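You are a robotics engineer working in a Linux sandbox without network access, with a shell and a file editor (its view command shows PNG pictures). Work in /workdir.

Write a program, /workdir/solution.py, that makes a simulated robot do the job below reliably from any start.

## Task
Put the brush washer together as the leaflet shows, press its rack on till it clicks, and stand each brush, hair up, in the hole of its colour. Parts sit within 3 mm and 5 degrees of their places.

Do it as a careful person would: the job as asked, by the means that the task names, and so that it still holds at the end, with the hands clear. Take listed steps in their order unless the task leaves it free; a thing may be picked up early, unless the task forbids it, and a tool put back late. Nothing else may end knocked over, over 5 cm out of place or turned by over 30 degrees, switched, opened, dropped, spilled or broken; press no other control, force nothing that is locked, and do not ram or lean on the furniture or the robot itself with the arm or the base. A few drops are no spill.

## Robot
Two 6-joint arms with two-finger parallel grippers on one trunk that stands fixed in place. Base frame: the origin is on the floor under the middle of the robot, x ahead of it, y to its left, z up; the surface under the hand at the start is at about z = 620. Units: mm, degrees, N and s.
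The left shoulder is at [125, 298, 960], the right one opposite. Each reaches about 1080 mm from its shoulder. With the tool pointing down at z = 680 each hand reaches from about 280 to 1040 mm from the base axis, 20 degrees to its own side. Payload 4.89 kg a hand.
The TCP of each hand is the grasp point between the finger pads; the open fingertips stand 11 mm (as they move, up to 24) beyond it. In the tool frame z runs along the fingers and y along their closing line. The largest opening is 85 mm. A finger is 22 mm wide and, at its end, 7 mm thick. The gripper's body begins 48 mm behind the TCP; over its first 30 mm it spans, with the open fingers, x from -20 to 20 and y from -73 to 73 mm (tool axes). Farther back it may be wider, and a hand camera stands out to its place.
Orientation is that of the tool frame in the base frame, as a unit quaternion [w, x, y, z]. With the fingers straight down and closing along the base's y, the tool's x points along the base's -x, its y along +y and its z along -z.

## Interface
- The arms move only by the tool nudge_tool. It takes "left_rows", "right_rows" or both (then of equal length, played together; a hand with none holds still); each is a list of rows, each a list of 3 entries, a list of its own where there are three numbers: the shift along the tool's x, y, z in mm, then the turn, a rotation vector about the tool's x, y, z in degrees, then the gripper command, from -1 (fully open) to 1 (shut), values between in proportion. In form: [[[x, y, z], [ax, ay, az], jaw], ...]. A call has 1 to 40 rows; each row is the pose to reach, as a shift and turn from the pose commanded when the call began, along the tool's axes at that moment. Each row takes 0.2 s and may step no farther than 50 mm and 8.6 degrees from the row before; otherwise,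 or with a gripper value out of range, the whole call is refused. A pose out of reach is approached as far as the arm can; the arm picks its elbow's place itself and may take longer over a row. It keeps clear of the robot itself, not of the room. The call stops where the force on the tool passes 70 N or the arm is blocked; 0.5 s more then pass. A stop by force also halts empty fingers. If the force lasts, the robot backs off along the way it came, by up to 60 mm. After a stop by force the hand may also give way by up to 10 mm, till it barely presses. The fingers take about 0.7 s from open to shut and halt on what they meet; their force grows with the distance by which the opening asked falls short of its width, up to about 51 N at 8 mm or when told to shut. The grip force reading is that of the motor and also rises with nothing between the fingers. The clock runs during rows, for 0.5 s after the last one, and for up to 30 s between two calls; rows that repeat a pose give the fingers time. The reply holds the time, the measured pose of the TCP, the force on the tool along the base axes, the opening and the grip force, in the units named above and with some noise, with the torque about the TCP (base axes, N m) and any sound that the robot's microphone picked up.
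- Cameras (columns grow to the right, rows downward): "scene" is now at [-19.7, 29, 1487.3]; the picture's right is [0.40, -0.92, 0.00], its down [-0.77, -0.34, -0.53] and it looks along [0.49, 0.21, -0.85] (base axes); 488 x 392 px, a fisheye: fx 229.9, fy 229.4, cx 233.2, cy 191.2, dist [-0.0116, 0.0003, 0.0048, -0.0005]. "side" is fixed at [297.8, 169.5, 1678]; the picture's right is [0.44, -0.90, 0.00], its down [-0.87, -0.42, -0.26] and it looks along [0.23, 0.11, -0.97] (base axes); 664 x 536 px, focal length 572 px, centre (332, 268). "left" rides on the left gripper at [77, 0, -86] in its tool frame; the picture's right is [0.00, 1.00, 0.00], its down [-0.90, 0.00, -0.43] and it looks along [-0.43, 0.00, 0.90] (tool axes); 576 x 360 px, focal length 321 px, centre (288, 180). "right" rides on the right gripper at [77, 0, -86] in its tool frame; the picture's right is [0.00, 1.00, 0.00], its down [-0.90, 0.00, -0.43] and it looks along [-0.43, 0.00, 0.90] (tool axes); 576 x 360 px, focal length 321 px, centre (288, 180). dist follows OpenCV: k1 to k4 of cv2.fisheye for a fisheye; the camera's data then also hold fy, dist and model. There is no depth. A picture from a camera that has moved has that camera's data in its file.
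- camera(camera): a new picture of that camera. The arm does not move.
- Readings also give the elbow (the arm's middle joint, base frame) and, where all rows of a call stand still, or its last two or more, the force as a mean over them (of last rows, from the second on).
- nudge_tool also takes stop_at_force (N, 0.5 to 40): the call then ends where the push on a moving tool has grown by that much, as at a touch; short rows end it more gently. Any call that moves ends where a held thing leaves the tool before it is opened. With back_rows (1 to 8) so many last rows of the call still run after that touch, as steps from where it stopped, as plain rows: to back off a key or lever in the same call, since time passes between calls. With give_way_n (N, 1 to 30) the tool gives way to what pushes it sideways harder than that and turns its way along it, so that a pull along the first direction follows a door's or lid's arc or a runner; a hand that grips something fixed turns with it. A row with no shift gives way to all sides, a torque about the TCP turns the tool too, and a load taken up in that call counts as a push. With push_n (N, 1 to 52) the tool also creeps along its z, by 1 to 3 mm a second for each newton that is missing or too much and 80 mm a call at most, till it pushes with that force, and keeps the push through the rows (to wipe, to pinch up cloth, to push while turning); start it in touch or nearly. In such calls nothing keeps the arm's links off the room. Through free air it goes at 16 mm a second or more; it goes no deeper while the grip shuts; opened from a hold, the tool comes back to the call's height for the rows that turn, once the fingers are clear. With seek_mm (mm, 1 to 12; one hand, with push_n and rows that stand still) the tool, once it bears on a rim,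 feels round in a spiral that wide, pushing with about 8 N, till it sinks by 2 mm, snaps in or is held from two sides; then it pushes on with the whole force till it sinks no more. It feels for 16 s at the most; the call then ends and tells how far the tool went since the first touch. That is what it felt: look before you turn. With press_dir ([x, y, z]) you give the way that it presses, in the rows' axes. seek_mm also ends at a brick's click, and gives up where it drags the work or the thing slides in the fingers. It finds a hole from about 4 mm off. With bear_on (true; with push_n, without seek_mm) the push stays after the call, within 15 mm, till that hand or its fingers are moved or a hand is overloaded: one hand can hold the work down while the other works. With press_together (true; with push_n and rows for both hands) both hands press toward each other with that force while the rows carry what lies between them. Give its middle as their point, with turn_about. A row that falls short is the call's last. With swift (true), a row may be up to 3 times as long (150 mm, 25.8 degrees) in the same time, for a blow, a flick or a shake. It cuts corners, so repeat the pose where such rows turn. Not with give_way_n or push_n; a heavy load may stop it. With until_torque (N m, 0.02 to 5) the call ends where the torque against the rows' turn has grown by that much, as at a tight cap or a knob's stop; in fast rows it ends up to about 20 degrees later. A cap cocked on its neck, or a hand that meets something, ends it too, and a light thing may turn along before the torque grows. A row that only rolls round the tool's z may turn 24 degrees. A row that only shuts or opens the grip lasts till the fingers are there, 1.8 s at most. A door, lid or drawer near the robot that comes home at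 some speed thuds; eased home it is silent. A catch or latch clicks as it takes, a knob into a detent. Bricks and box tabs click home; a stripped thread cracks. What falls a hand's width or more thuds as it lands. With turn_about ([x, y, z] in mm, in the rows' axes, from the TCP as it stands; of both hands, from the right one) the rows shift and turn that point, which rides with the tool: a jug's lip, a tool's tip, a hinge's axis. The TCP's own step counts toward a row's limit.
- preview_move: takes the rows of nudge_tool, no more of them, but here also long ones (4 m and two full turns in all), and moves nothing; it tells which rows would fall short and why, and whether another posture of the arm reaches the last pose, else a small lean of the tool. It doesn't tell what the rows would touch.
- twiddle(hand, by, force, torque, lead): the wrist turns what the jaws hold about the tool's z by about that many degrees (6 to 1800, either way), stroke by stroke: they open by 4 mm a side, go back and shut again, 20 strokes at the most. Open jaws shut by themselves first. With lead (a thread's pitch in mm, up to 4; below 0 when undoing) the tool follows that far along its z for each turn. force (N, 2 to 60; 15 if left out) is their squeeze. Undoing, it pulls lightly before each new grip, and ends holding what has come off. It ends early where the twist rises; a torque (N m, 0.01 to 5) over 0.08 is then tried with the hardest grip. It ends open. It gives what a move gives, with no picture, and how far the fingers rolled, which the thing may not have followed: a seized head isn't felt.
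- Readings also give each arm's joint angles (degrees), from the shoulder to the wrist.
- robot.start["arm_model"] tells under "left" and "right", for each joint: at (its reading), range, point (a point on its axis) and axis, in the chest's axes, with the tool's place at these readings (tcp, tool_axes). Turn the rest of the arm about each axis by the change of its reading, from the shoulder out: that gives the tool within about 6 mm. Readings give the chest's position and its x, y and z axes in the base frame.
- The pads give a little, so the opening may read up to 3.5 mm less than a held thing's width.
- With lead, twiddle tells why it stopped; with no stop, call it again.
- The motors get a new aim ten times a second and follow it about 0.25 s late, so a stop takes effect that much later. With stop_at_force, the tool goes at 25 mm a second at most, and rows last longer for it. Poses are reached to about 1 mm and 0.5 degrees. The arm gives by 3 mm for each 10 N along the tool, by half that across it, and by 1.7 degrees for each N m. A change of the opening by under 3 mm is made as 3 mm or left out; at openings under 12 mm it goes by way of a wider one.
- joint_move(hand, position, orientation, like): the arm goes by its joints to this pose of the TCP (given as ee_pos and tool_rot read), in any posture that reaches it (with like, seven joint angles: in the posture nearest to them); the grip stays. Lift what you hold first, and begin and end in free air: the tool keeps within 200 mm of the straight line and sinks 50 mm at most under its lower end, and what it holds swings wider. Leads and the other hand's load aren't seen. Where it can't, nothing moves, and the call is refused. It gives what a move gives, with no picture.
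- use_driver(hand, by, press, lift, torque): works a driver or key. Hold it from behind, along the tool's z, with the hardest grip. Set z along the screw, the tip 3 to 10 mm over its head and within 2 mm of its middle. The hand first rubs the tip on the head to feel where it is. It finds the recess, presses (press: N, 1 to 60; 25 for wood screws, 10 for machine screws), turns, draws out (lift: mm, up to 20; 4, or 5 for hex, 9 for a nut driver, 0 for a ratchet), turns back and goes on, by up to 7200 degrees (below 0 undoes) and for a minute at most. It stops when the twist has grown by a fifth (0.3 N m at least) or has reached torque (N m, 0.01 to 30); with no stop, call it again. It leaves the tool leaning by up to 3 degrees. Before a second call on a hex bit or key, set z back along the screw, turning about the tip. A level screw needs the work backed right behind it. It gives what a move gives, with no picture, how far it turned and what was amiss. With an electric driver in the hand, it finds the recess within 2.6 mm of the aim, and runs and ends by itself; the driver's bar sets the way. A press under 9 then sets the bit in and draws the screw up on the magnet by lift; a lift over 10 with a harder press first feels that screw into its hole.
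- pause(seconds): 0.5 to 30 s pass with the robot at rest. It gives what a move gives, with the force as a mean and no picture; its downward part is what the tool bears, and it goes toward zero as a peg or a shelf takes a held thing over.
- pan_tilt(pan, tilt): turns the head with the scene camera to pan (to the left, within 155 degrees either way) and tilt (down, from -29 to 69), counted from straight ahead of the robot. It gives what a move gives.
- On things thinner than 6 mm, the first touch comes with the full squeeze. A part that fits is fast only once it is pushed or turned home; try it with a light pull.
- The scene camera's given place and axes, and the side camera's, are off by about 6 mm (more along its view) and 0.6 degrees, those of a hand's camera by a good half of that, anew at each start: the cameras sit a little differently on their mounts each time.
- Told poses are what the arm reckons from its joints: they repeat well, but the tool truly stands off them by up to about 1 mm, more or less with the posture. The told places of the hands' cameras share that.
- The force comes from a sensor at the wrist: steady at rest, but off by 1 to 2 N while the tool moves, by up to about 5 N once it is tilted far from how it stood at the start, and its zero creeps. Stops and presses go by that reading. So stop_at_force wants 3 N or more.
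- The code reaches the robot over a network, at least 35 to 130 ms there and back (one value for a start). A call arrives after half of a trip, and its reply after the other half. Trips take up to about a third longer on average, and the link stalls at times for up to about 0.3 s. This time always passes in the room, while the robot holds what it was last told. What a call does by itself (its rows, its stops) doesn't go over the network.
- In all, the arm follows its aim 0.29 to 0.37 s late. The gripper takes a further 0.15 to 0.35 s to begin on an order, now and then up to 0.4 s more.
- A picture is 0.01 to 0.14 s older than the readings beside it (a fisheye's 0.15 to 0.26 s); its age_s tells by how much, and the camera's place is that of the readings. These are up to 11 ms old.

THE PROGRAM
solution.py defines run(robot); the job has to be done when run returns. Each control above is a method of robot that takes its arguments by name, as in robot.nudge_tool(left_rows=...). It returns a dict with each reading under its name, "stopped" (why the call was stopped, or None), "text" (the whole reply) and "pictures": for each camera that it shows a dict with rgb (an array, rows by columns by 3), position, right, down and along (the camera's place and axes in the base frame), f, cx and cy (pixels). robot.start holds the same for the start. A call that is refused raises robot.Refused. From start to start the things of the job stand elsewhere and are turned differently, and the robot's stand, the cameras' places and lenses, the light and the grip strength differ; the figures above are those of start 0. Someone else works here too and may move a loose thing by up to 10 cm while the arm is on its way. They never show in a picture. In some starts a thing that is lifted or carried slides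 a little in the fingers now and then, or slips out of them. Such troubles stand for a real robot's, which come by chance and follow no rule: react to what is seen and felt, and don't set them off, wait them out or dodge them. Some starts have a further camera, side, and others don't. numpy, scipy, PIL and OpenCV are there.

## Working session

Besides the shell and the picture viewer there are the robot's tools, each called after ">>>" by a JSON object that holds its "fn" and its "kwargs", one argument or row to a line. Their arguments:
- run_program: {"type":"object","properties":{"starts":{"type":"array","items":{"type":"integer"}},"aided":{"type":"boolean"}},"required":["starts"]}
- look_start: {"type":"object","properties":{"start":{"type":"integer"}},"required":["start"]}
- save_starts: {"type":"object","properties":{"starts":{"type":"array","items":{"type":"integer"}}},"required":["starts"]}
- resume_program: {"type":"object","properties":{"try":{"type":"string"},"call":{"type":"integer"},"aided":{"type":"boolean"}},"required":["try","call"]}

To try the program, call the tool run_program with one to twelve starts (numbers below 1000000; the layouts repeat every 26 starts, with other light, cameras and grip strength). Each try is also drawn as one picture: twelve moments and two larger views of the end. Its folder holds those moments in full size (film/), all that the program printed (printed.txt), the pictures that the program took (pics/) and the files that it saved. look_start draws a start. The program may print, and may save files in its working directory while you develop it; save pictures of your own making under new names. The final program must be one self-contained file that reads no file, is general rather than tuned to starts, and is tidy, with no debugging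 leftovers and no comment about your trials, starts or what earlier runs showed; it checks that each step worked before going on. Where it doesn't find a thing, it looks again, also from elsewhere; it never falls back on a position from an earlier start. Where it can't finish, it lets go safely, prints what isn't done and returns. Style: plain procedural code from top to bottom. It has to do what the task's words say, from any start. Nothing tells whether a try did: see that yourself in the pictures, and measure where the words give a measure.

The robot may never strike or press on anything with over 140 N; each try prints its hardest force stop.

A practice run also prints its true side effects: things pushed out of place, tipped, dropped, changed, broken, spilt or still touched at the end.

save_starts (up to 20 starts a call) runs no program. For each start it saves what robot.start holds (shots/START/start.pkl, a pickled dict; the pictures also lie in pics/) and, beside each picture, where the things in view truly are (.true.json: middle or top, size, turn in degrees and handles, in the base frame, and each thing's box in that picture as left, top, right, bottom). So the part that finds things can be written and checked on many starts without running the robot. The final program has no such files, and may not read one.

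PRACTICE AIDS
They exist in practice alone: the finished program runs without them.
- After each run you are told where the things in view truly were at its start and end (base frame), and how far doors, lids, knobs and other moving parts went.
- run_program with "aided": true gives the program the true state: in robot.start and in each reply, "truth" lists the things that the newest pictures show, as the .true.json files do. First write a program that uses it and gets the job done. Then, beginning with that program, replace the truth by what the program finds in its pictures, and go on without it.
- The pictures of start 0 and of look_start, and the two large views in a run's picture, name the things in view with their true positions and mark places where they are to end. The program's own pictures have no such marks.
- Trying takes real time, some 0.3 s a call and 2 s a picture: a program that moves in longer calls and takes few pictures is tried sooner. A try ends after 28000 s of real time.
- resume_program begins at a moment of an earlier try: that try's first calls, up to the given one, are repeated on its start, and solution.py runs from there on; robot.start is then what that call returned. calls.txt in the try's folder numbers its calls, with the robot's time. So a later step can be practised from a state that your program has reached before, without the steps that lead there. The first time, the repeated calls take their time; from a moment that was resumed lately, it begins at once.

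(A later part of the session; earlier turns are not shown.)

View /workdir/runs/010_start0/film.png

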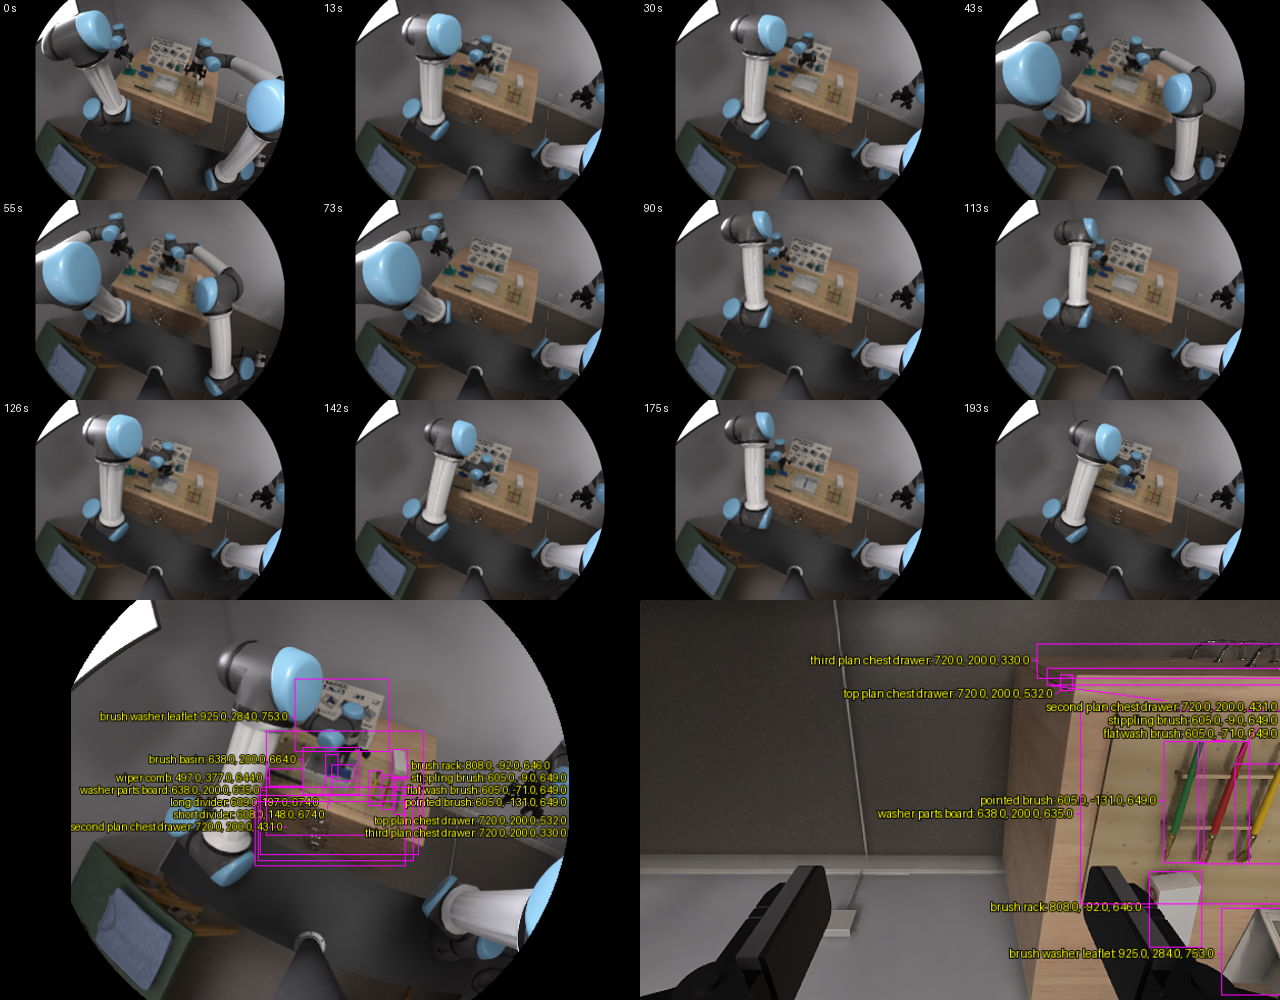

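```bash
cd /workdir; cat dev/build.sh; cat dev/p0_dev.py; cat dev/p1_base.py
```

```text
#!/bin/bash
# usage: build.sh dev|final [job file] [out]
cd /workdir/dev
job=${2:-p4_job.py}; out=${3:-/workdir/solution.py}
if [ "$1" = final ]; then
  cat p1_base.py p2_arm.py p3_see.py $job | sed -E 's/^from p[0-9]_[a-z]+ import \*$/\n/' | grep -v '#DEV' > $out
else
  cat p1_base.py p0_dev.py p2_arm.py p3_see.py $job | sed -E 's/^from p[0-9]_[a-z]+ import \*$/\n/' > $out
fi
python3 -m py_compile $out && wc -l $out
import time as _time
DEV = {'n': 0, 't0': _time.time(), 'pics': True, 'dir': '.'}
def log(*a):
    import numpy as np
    def f(x):
        if isinstance(x, np.ndarray): return np.array2string(np.round(x, 2), max_line_width=200, suppress_small=True)
        if isinstance(x, float): return '%.2f' % x
        return str(x)
    with open(DEV['dir'] + '/log.txt', 'a') as o:
        o.write('%6.1f c%d ' % (state.reading.get('clock', 0), DEV.get('calls', 0)) + ' '.join(map(f, a)) + '\n')
def remarks():
    keys = ('clock', 'left_', 'right_', 'chest', 'head')
    return ' | '.join(l for l in state.reading['text'].split('\n') if l.strip() and not l.startswith(keys))
def overlay(name, T, view, s=1.5):
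    im = cv2.resize((255 * (np.clip(view.rgb[:, :, ::-1], 0, 255) / 255.) ** .7).astype(np.uint8), None, fx=s, fy=s, interpolation=cv2.INTER_CUBIC)
    C = eye(view)
    pieces = apply(T, edges(name, apply(inv(T), C[:3, 3])))
    ok = in_sight(pieces.mean(1), C[:3, 3], screens(name), view.arms) & (apply(inv(C), pieces)[..., 2].min(1) > 20)
    if name not in BRUSHES: ok &= in_sight(pieces.mean(1), C[:3, 3], [(T, SHAPES[name])], slack=0)
    for p, q in project(view, pieces[ok]):
        p, q = p * .75 + q * .25, p * .25 + q * .75
        cv2.line(im, tuple((((p + .5) * s - .5) * 16).astype(int).tolist()), tuple((((q + .5) * s - .5) * 16).astype(int).tolist()), (255, 0, 255), 1, cv2.LINE_AA, 4)
    return cv2.rotate(im, cv2.ROTATE_180)
def show(name, T, views, share, weight, x):
    DEV['n'] += 1
    log('  fit', DEV['n'], name, len(views), 'share', float(share), 'w', round(weight), 'x', x[:6], 'at', twist(T), *(['mount', x[6:12]] if abs(x[6]) > .01 else []))
    if DEV['pics']:
        cv2.imwrite(DEV['dir'] + '/f%03d.jpg' % DEV['n'], np.concatenate([overlay(name, T, v) for v in views[-2:]], 1), [1, 85])
class counted:
    def __init__(self, robot): self.r = robot
    def __getattr__(self, k):
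        v = getattr(self.r, k)
        if k in ('start', 'Refused'): return v
        def call(**kw):
            DEV['calls'] = DEV.get('calls', 0) + 1
            out = v(**kw)
            if k == 'camera' and DEV['pics']:
                import pickle
                pic = out['pictures'][kw['camera']]
                keep = {a: b for a, b in vars(state).items() if a != 'robot'}
                keep['reading'] = {a: b for a, b in state.reading.items() if a != 'pictures'}
                pickle.dump((kw['camera'], pic, keep), open('c%03d.pkl' % DEV['calls'], 'wb'))
                log('snap', kw['camera'], 'cpu', _time.process_time())
            return out
        return call
"""Assembles the brush washer and stands the brushes in its rack.

Poses are 4 x 4 matrices in mm. The frames of the board and of the basin have their origin on the board under the
basin's middle, x toward the rack's socket, y to the left and z up. A part's frame has its origin in the middle of its
underside, x along its length, y through its thickness and z up as it is to stand.
"""
import heapq
import itertools
from functools import lru_cache
from types import SimpleNamespace

import cv2
import numpy as np
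from scipy.spatial.transform import Rotation

HANDS = ('left', 'right')
state = SimpleNamespace()


class Trouble(Exception):
    """A step did not work."""


# ---------------------------------------------------------------- poses

def pose(d):
    """A pose from six numbers: a shift and a rotation vector in degrees."""
    T = np.eye(4)
    T[:3, :3] = cv2.Rodrigues(np.radians(np.asarray(d[3:], float)))[0]
    T[:3, 3] = d[:3]
    return T


def twist(T):
    """The six numbers of a pose."""
    return np.r_[T[:3, 3], np.degrees(Rotation.from_matrix(T[:3, :3]).as_rotvec())]


def shift(x=0, y=0, z=0):
    T = np.eye(4)
    T[:3, 3] = x, y, z
    return T


def turn(x=0, y=0, z=0):
    return pose((0, 0, 0, x, y, z))


def inv(T):
    U = np.eye(4)
    U[:3, :3] = T[:3, :3].T
    U[:3, 3] = -T[:3, :3].T @ T[:3, 3]
    return U


def apply(T, points):
    return np.asarray(points, float) @ T[:3, :3].T + T[:3, 3]


def apart(A, B):
    """The distance and the angle between two poses."""
    d = twist(inv(A) @ B)
    return np.linalg.norm(d[:3]), np.linalg.norm(d[3:])


def unit(v):
    return v / np.maximum(np.linalg.norm(v, axis=-1, keepdims=True), 1e-9)


def level(T):
    """The upright pose with the same place and heading."""
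    return shift(*T[:3, 3]) @ turn(z=np.degrees(np.arctan2(T[1, 0], T[0, 0])))


def other(hand):
    return HANDS[1 - HANDS.index(hand)]


# ---------------------------------------------------------------- shapes

def box(x0, x1, y0, y1, z0, z1):
    return np.sort(np.array([[x0, y0, z0], [x1, y1, z1]], float), axis=0)


def lattice(boxes, count=2):
    """Points spread evenly through each box: its corners, unless more are asked for."""
    shares = np.array(list(itertools.product(np.linspace(0, 1, count), repeat=3)))
    return boxes[:, :1] + shares * (boxes[:, 1:] - boxes[:, :1])


def basin_boxes():
    back, front, rim, floor, wall = 45.3, -104.5, 70, 5.2, 3.55
    middle = (back + front) / 2
    boxes = [box(front, back, -105, 105, 0, floor), box(back, 105.6, -80, 80, 0, 6.8),
             box(back, 65.9, -80, 80, 6.8, 13.8), box(101.5, 105.6, -80, 80, 6.8, 13.8)]
    for s in (-1, 1):
        boxes += [box(front + wall, back - wall, s * 105, s * (105 - wall), floor, rim),
                  box(65.9, 101.5, s * 76, s * 80, 6.8, 13.8),
                  box(middle + s * 2.6, middle + s * 6.4, wall - 105, wall - 100, floor, rim)]
    for x, s in ((front, 1), (back, -1)):
        inner = x + s * wall
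        boxes += [box(x, inner, -105, 40.2, floor, rim), box(x, inner, 49.8, 105, floor, rim),
                  box(x, inner, 40.2, 49.8, floor, 59)]
        boxes += [box(inner, inner + s * 5, t * 2.6, t * 6.4, floor, rim) for t in (-1, 1)]
    return boxes


def long_divider_boxes():
    boxes = [box(-70.3, 70.3, -1.9, 1.9, 0, 64.8)]
    for s in (-1, 1):
        boxes += [box(s * 20.2, s * 49.8, -1.9, 1.9, 64.8, 81), box(s * 2.6, s * 6.3, -1.9, -6.9, 0, 64.8)]
    return boxes


def comb_boxes():
    boxes = [box(-82.9, 82.9, -3.85, 3.85, 0, 16), box(-30, 30, -3.85, 3.85, 16, 30)]
    for s in (-1, 1):
        boxes += [box(s * 37.7, s * 49.9, -3.85, 3.85, 16, 30), box(s * 54.1, s * 82.9, -3.85, 3.85, 16, 30)]
        boxes += [box(s * 76.2, s * 82.9, t * 3.85, t * 7.8, 0, 7.4) for t in (-1, 1)]
    return boxes


def board_boxes():
    """The board, the table under it, the rails of the brushes and the blocks that hold parts upright."""
    boxes = [box(-165, 165, -440, 440, -9, 0), box(-210, 510, -500, 500, -629, -9)]
    boxes += [box(x - 3, x + 3, -342, -196, 0, 21) for x in (-79, 3)]
    for x, span in ((80, 50), (-5, 30), (-108, 55)):
        boxes += [box(x - 12, x + 12, y - 8, y + 8, 0, 15) for y in (240 - span, 240 + span)]
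    return boxes


RINGS = {'red': -52.0, 'yellow': 0.0, 'green': 52.0}
BRUSHES = {colour + ' brush': x for colour, x in RINGS.items()}
RACK_TOP, HOLE_FLOOR = 62, 8
HANDLE = np.array([[0, 2.8], [20, 3.7], [50, 4.6], [80, 5.15], [110, 5.45], [143, 5.15]])   # place along it, radius
SHAPES = {name: np.array(boxes) for name, boxes in {
    'basin': basin_boxes(),
    'long divider': long_divider_boxes(),
    'short divider': [box(-48.6, 48.6, -1.9, 1.9, 0, 64.8), box(-14.8, 14.8, -1.9, 1.9, 64.8, 81)],
    'scrub plate': [box(-69.7, 69.7, -45.8, 45.8, 0, 3.9), box(-13.9, 13.9, 23.6, 29.2, 3.9, 82)],
    'comb': comb_boxes(),
    'rack': [box(-75, 75, -16.85, 16.85, 0, RACK_TOP)],
    **{name: [box(-4, 4, -4, 4, 0, 40), box(-5.4, 5.4, -5.4, 5.4, 40, 143), box(-4, 4, -4, 4, 143, 195)]
       for name in BRUSHES},
}.items()}
COLOURS = {'basin': 'grey', 'long divider': 'blue', 'short divider': 'blue', 'scrub plate': 'teal', 'comb': 'grey',
           'rack': 'grey', **{name: name.split()[0] for name in BRUSHES}}
SEATS = {'long divider': shift(-29.6, 0, 5), 'short divider': shift(-29.6, -51.6, 5) @ turn(z=90),
         'scrub plate': shift(-29.6, 53.9, 5), 'comb': shift(-29.6, 45, 59), 'rack': shift(83.7, 0, 6.8) @ turn(z=-90)}
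ROLLS = {'basin': (0,), 'long divider': (0, 90, -90), 'short divider': (0, 90), 'scrub plate': (0, -102, 132),
         'comb': (0, 100), 'rack': (0, 90), **{name: (90,) for name in BRUSHES}}   # the ways that a part can rest
STEPS = list(SEATS) + list(BRUSHES)
REVERSIBLE = ('short divider', 'comb')

BOARD = np.array(board_boxes())
TABLE_TOP, BOARD_THICKNESS, RAIL_HEIGHT = 620, 9, 15
WALLS = np.array([box(520, 700, -1500, 1100, -629, 2000), box(-1500, 700, 890, 1100, -629, 2000)])
TRUNK = np.array([box(-120, 170, -555, 555, -230, -160), box(-125, -35, -45, 45, -160, 450),
                  box(-140, 40, -90, 90, 450, 640)])
LEAFLET_WIDTH, LEAFLET_DEPTH, LEAFLET_HEIGHT = 420, 193, 265


def middle(name):
    return (SHAPES[name].min((0, 1)) + SHAPES[name].max((0, 1))) / 2


def centre(name, T):
    return apply(T, middle(name))


def circle(place, radius, count=10):
    """A level circle as short straight pieces."""
    a = np.linspace(0, 2 * np.pi, count + 1)
    rim = place + radius / np.cos(np.pi / count) ** 0.8 * np.c_[np.cos(a), np.sin(a), 0 * a]
    return np.stack([rim[:-1], rim[1:]], 1)


@lru_cache(None)
def creases(name):
    """The edges of a part, as short pieces given by their two ends."""
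    boxes, found, axes = SHAPES[name], {}, np.eye(3)
    quadrants = 0.02 * np.array(list(itertools.product((-1, 1), repeat=2)))
    longest = 16 if name == 'basin' else 10
    for b, a in itertools.product(boxes, range(3)):
        u, v = (a + 1) % 3, (a + 2) % 3
        cuts = np.unique(np.clip(boxes[:, :, a], b[0, a], b[1, a]))
        for cu, cv in itertools.product(b[:, u], b[:, v]):
            foot = cu * axes[u] + cv * axes[v]
            stretches = foot + np.outer((cuts[1:] + cuts[:-1]) / 2, axes[a])
            probes = (stretches[:, None] + quadrants @ axes[[u, v]])[:, :, None]
            filled = ((probes > boxes[:, 0]) & (probes < boxes[:, 1])).all(-1).any(-1).sum(-1)
            for is_edge, run in itertools.groupby(range(len(stretches)), lambda i: filled[i] % 2):
                run = list(run)
                low, high = cuts[run[0]], cuts[run[-1] + 1]
                ends = foot + np.outer(np.linspace(low, high, int(np.ceil((high - low) / longest)) + 1), axes[a])
                if is_edge:
                    found.update({tuple(np.round(p + q, 2)): (p, q) for p, q in zip(ends, ends[1:])})
    pieces = np.array(list(found.values()))
    if name == 'rack':
        pieces = np.concatenate([pieces] + [circle([x, 0, RACK_TOP + 0.05], 12.25) for x in RINGS.values()])
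    return pieces


def edges(name, eye):
    """The edges that a part shows to a point in its frame. A brush shows the outline of its handle."""
    if name not in BRUSHES:
        return creases(name)
    z = np.linspace(0, HANDLE[-1, 0], 15)
    across = unit(np.cross(eye, [0, 0, 1])) * np.interp(z, *HANDLE.T)[:, None]
    ring = np.r_[np.outer(z, [0, 0, 1]) + across, (np.outer(z, [0, 0, 1]) - across)[::-1]]
    return np.stack([ring, np.roll(ring, 1, axis=0)], 1)


@lru_cache(None)
def lumps(name):
    """The convex pieces of a part that have its colour, as points."""
    if name not in BRUSHES:
        return lattice(SHAPES[name])
    rims = [circle([0, 0, z], radius)[:, 0] for z, radius in HANDLE]
    return np.array([np.r_[a, b] for a, b in zip(rims, rims[1:])])


def resting(name, roll):
    """The pose of a part that is rolled about its x and rests with its middle over the origin."""
    T = turn(x=roll) @ shift(*-middle(name))
    return shift(z=-apply(T, lattice(SHAPES[name]))[..., 2].min()) @ T
```

```bash
cd /workdir; cat dev/p2_arm.py
```

```text
from p1_base import *
# ---------------------------------------------------------------- the arms as a model

UPPER_ARM, FOREARM, SIDEWAYS, WRIST, HAND_LENGTH = 425, 392, 134, 100, 242
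JOINT_RANGE = np.array([[-165, -90, 12, -60, 25, -170], [165, 107, 158, 266, 155, 170]])
HOME = np.array([-25, -15, 120, 105, 90, -25.0])
MIRRORS = {'right': np.eye(4), 'left': np.diag([1.0, -1, 1, 1])}
DOWN = turn(y=180)
OPEN = 85


def rod(a, b, radius):
    """A row of overlapping balls, each as x, y, z, radius."""
    count = int(np.ceil(np.linalg.norm(np.subtract(a, b)) / radius)) + 1
    return np.c_[np.linspace(a, b, count), np.full(count, radius)]


def carry(T, balls):
    return np.c_[apply(T, balls[:, :3]), balls[:, 3]]


LINKS = [np.r_[rod((0, 0, -130), (0, 0, 20), 72), rod((0, 40, 0), (0, 158, 0), 66)],
         np.r_[rod((0, 138, 70), (0, 138, 400), 58), rod((0, 30, 425), (0, 150, 425), 66)],
         np.r_[rod((0, 7, 40), (0, 7, 330), 46), rod((0, -10, 392), (0, 30, 392), 50)],
         rod((-15, 134, 0), (60, 134, 0), 50),
         rod((0, 0, 20), (0, 0, -70), 48)]


def fingertip(opening):
    """How far the fingertips stand beyond the TCP."""
    return np.sqrt(57.5 ** 2 - (opening / 2 - 5.5) ** 2) - 33


@lru_cache(None)
def hand_balls(opening):
    """The gripper and its camera, in the tool's frame."""
    h, tip = opening / 2, fingertip(opening)
    knuckle = (h + 25.7, tip - 51)
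    finger = [rod((x, h + 3.75, tip - 3.75), (x, h + 3.75, tip - 34), 3.75)[::2] for x in (-7.3, 0, 7.3)]
    finger += [[[x, h + y, tip - 0.5, 0.5] for x in (-10, 10) for y in (0.5, 6.5)],
               rod((0, h + 7, tip - 15), (0, h + 12, tip - 40), 7)]
    finger += [rod((x, h + 7.7, tip - 44), (x, 13, -77), 8) for x in (-12, 12)]
    finger += [rod((0, h + 12, tip - 46), (0, *knuckle), 11),
               rod((0, *knuckle), (0, 55 + opening / 12, -63 - opening / 3.5), 13)]
    finger = np.concatenate(finger)
    body = [rod((0, -25, -69), (0, 25, -69), 22), rod((0, 0, -112), (0, 0, -140), 44),
            [[82, 0, -97, 36], [50, 0, -125, 22]]]
    return np.concatenate([finger, finger * [1, -1, 1, 1], *body])


@lru_cache(None)
def part_balls(name):
    """Balls over the surface of a part."""
    points = [np.array(list(itertools.product(*[np.linspace(lo, hi, int((hi - lo) / 12) + 2) for lo, hi in b.T])))
              for b in SHAPES[name]]
    points = np.concatenate(points)
    points = points[np.unique(np.round(points / 10), axis=0, return_index=True)[1]]
    return np.c_[points, np.full(len(points), 2.0)]


def chain(hand, q):
    """The frames of the arm's links, and the tool's pose. The left arm is the mirror image of the right one."""
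    frames = [state.shoulders[hand] @ MIRRORS[hand] @ turn(z=q[0])]
    for step in (turn(y=q[1]), shift(z=UPPER_ARM) @ turn(y=q[2]), shift(z=FOREARM) @ turn(y=-q[3]),
                 shift(WRIST, SIDEWAYS, 0) @ turn(x=90 - q[4])):
        frames.append(frames[-1] @ step)
    return frames, frames[-1] @ shift(z=-HAND_LENGTH) @ turn(z=-q[5]) @ DOWN @ MIRRORS[hand]


def solve(hand, T):
    """The joint angles for a tool pose in the working posture (elbow up, wrist forward), or None."""
    T = MIRRORS[hand] @ inv(state.shoulders[hand]) @ T @ MIRRORS[hand]
    along = T[:3, 2]
    wrist = T[:3, 3] - HAND_LENGTH * along
    radius = np.hypot(wrist[0], wrist[1])
    if radius < SIDEWAYS + 25:
        return None
    swing = np.arctan2(wrist[1], wrist[0]) - np.arcsin(SIDEWAYS / radius)
    out, side = np.array([np.cos(swing), np.sin(swing), 0]), np.array([-np.sin(swing), np.cos(swing), 0])
    pitch = np.arctan2(-along @ out, -along[2])
    link = np.cos(pitch) * out - [0, 0, np.sin(pitch)]
    reach = wrist - WRIST * link
    r, z = reach @ out, reach[2]
    bend = (r * r + z * z - UPPER_ARM ** 2 - FOREARM ** 2) / (2 * UPPER_ARM * FOREARM)
    if abs(bend) >= 1:
        return None
    elbow = np.arccos(bend)
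    lift = np.arctan2(r, z) - np.arctan2(FOREARM * np.sin(elbow), UPPER_ARM + FOREARM * bend)
    q = np.degrees([swing, lift, elbow, lift + elbow - pitch, np.arccos(np.clip(along @ side, -1, 1)),
                    np.arctan2(link @ T[:3, 1], -link @ T[:3, 0])])
    q = (q - JOINT_RANGE[0]) % 360 + JOINT_RANGE[0]
    return q if (q <= JOINT_RANGE[1]).all() else None


def arm_balls(hand, q, opening, load=None):
    """Balls over each link, over the hand, and over its load (a part's name and its pose in the tool's frame)."""
    frames, T = chain(hand, q)
    groups = [carry(F, link) for F, link in zip(frames, LINKS)] + [carry(T, hand_balls(round(opening)))]
    return groups + ([carry(T @ load[1], part_balls(load[0]))] if load else [])


def arm_now(hand, loaded=True):
    return np.concatenate(arm_balls(hand, joints(hand), width(hand), state.held[hand] if loaded else None))


# ---------------------------------------------------------------- keeping clear

def leaflet_solids():
    """The leaflet stands like a tent. Until it has been seen, a wider one stands in for it."""
    known = state.leaflet is not None
    T = state.leaflet if known else state.board @ shift(275, 0, -BOARD_THICKNESS)
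    half = LEAFLET_WIDTH / 2 + (8 if known else 130)
    lean = np.degrees(np.arctan2(LEAFLET_DEPTH / 2, LEAFLET_HEIGHT))
    slope = np.hypot(LEAFLET_DEPTH / 2, LEAFLET_HEIGHT)
    return [(T @ shift(x=-LEAFLET_DEPTH / 2) @ turn(y=lean), np.array([box(-5, 40, -half, half, 0, slope + 5)])),
            (T, np.array([box(-20, LEAFLET_DEPTH / 2, -half, half, 0, LEAFLET_HEIGHT - 40)]))]


def surroundings(without=(), more=None):
    """All that the arm has to keep clear of, as boxes. Parts that are still unseen may stand anywhere."""
    places = {name: T for name, T in {**state.places, **(more or {})}.items() if name not in without}
    solids = [(state.board, BOARD), (state.board, WALLS), (state.chest, TRUNK), *leaflet_solids()]
    solids += [(T, SHAPES[name]) for name, T in places.items()]
    if not state.surveyed:
        solids.append((state.board, np.array([box(-210, 250, -500, 500, 0, 90)])))
    frames = np.array([inv(T @ shift(*b.mean(0))) for T, boxes in solids for b in boxes])
    halves = np.concatenate([(boxes[:, 1] - boxes[:, 0]) / 2 for _, boxes in solids])
    return frames[:, :3].reshape(-1, 4).T, halves


def gap_to_things(balls, world):
    frames, halves = world
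    outside = np.abs((balls[:, :3] @ frames[:3] + frames[3]).reshape(len(balls), -1, 3)) - halves
    beyond = np.maximum(outside, 0)
    distance = np.sqrt(np.einsum('ijk,ijk->ij', beyond, beyond).min(1))
    return (np.where(distance > 0, distance, -3) - balls[:, 3]).min()


def gap_between(a, b):
    squares = (a[:, :3] ** 2).sum(1)[:, None] + (b[:, :3] ** 2).sum(1) - 2 * a[:, :3] @ b[:, :3].T
    return (np.sqrt(np.maximum(squares, 0)) - a[:, 3:] - b[:, 3]).min()


def clearance(hand, q, opening, load, world, neighbour):
    """The least gap from the arm to the things, to itself and to the balls of the other arm."""
    if q is None:
        return -np.inf
    base, upper, fore, *outer = arm_balls(hand, q, opening, load)
    tip = np.concatenate(outer)
    moving = np.concatenate([upper[2:], fore, tip])
    return min(gap_to_things(moving, world), gap_between(moving, neighbour),
               gap_between(tip, np.r_[base, upper[:-2]]) + 5, gap_between(np.concatenate(outer[2:]), fore) + 10)


def joint_line(hand, a, b, step):
    """Joint angles along the straight line from a to b, close enough for the tool to move by about a step."""
    probes = [chain(hand, q)[1] for q in np.linspace(a, b, 7)]
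    longest = max(max(d / step, angle / (step / 6)) for d, angle in map(apart, probes, probes[1:]))
    return np.linspace(a, b, int(np.ceil(max(6 * longest, np.abs(b - a).max() / 8))) + 2)[1:]


def ways(hand, a, b, any_posture):
    """Lists of corners that a way from a to b may take: straight, then over the top, then by chance."""
    yield [a, b]
    A, B = chain(hand, a)[1], chain(hand, b)[1]
    for rise, back in ((50, 0), (110, 0), (0, 70), (180, 0), (100, 70), (260, 0)):
        above = [solve(hand, shift(z=max(min(A[2, 3], B[2, 3]) + rise - T[2, 3], rise / 3)) @ T @ shift(z=-back))
                 for T in (A, B)]
        if not any_posture and all(q is not None for q in above):
            yield [a, *above, b]
    for spread in np.linspace(10, 60, 400):
        count = state.random.integers(1, 3)
        via = np.linspace(a, b, count + 2)[1:-1] + state.random.normal(0, spread, (count, 6)) * [.5, .5, .6, 1, .5, 1]
        yield [a, *np.clip(via, *JOINT_RANGE), b]


def in_working_posture(hand, q):
    same = solve(hand, chain(hand, q)[1])
    return same is not None and np.abs(same - q).max() < 1


def find_way(hand, goal, any_posture=False):
    """A clear way to these joint angles, as its corners, or None. It may be tight only near its ends."""
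    start = joints(hand)
    scene = (width(hand), state.held[hand], surroundings(), arm_now(other(hand)))
    ends = [(chain(hand, q)[1], clearance(hand, q, *scene) - 2) for q in (start, goal)]

    def is_clear(q):
        T = chain(hand, q)[1]
        need = min([22] + [gap + 0.1 * np.linalg.norm(T[:3, 3] - end[:3, 3]) for end, gap in ends])
        near_start = np.abs(q - start).max() < 10
        return (any_posture or near_start or in_working_posture(hand, q)) and clearance(hand, q, *scene) >= need

    for way in ways(hand, start, goal, any_posture):
        if all(map(is_clear, way[1:-1])):
            line = np.concatenate([joint_line(hand, a, b, 20) for a, b in zip(way, way[1:])])
            if all(map(is_clear, state.random.permutation(line))):
                return way
    return None


# ---------------------------------------------------------------- moving

def tool(hand):
    w, x, y, z = state.reading[hand + '_tool_rot']
    T = shift(*state.reading[hand + '_ee_pos'])
    T[:3, :3] = Rotation.from_quat([x, y, z, w]).as_matrix()
    return T


def joints(hand):
    return np.delete(np.array(state.reading[hand + '_joint angles'], float), 2)


def width(hand):
    return float(np.clip(state.reading[hand + '_width'], 0, OPEN))


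def force(hand):
    return np.array(state.reading[hand + '_wrist_force'], float)


def rest(seconds=0.5):
    state.reading = state.robot.pause(seconds=seconds)


def nudge(hand, poses, **options):
    """One call that takes the tool through these poses. Gives why it stopped early, or None."""
    jaw = 1 - 2 * state.opening[hand] / OPEN
    steps = [twist(inv(state.aim[hand]) @ T).tolist() for T in poses]
    state.reading = state.robot.nudge_tool(**{hand + '_rows': [[d[:3], d[3:], jaw] for d in steps]}, **options)
    stopped = state.reading['stopped']
    distance, angle = apart(poses[-1], tool(hand))
    unloaded = np.linalg.norm(force(hand)) < 5
    lost = stopped or 'push_n' in options or unloaded and (distance > 1.8 or angle > 0.8)
    log('nudge', hand, len(poses), options, 'off', round(distance, 1), round(angle, 2), force(hand), width(hand), stopped, remarks()) #DEV
    state.aim[hand] = tool(hand) if lost else poses[-1]
    return stopped


def follow(hand, poses, **options):
    """Takes the tool through any number of poses. Gives why it stopped early, or None."""
    while poses:
        count = len(list(itertools.takewhile(lambda T: apart(state.aim[hand], T)[1] < 110, poses[:40])))
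        stopped = nudge(hand, poses[:count], **options)
        if stopped:
            return stopped
        poses = poses[count:]
    return None


def line(A, B, step):
    d = twist(inv(A) @ B)
    count = int(np.ceil(max(np.linalg.norm(d[:3]) / step, np.linalg.norm(d[3:]) / 5, 1)))
    return [A @ pose(d * k / count) for k in range(1, count + 1)]


def move(hand, T, step=20, **options):
    """Moves the tool in a straight line. Gives why it stopped early, or None."""
    return follow(hand, line(state.aim[hand], T, step), **options)


def set_fingers(hand, opening):
    if opening != state.opening[hand]:
        state.opening[hand] = opening
        nudge(hand, [state.aim[hand]] * 3)


def travel(hand, T):
    """Takes the tool to a pose by a clear way. False if there is none, or if the arm fell short."""
    goal = solve(hand, T)
    way = None if goal is None else find_way(hand, goal)
    if way is None:
        log('no way', hand, goal) #DEV
        return False
    poses = line(state.aim[hand], chain(hand, way[0])[1], 30)
    for a, b in zip(way, way[1:]):
        poses += [chain(hand, q)[1] for q in joint_line(hand, a, b, 26 if state.held[hand] else 36)]
        poses.append(poses[-1])
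    stopped = follow(hand, poses)
    if stopped:
        raise Trouble(f'the {hand} arm was stopped on its way: {stopped}')
    distance, angle = apart(tool(hand), T)
    return distance < 6 and angle < 3


def go_home(hand):
    if np.abs(joints(hand) - HOME).max() > 5 and not travel(hand, chain(hand, HOME)[1]):
        raise Trouble(f'the {hand} arm found no way back')


def take_working_posture(hand):
    """Brings an arm that starts bent the other way round into the working posture, in short joint moves."""
    for _ in range(5):
        if in_working_posture(hand, joints(hand)):
            return
        way = find_way(hand, HOME, any_posture=True) or []
        for q in (q for a, b in zip(way, way[1:]) for q in joint_line(hand, a, b, 150)):
            T = chain(hand, q)[1]
            x, y, z, w = Rotation.from_matrix(T[:3, :3]).as_quat().tolist()
            try:
                state.reading = state.robot.joint_move(hand=hand, position=T[:3, 3].tolist(), orientation=[w, x, y, z],
                                                       like=np.insert(q, 2, 0).tolist())
            except state.robot.Refused as refusal:
                log('refused', q, refusal) #DEV
                break
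            log('joint', q, joints(hand), remarks()) #DEV
            state.aim[hand] = tool(hand)
            if state.reading['stopped'] or np.abs(joints(hand) - q).max() > 15:
                break
    if not in_working_posture(hand, joints(hand)):
        raise Trouble(f'the {hand} arm could not be brought into its working posture')
```

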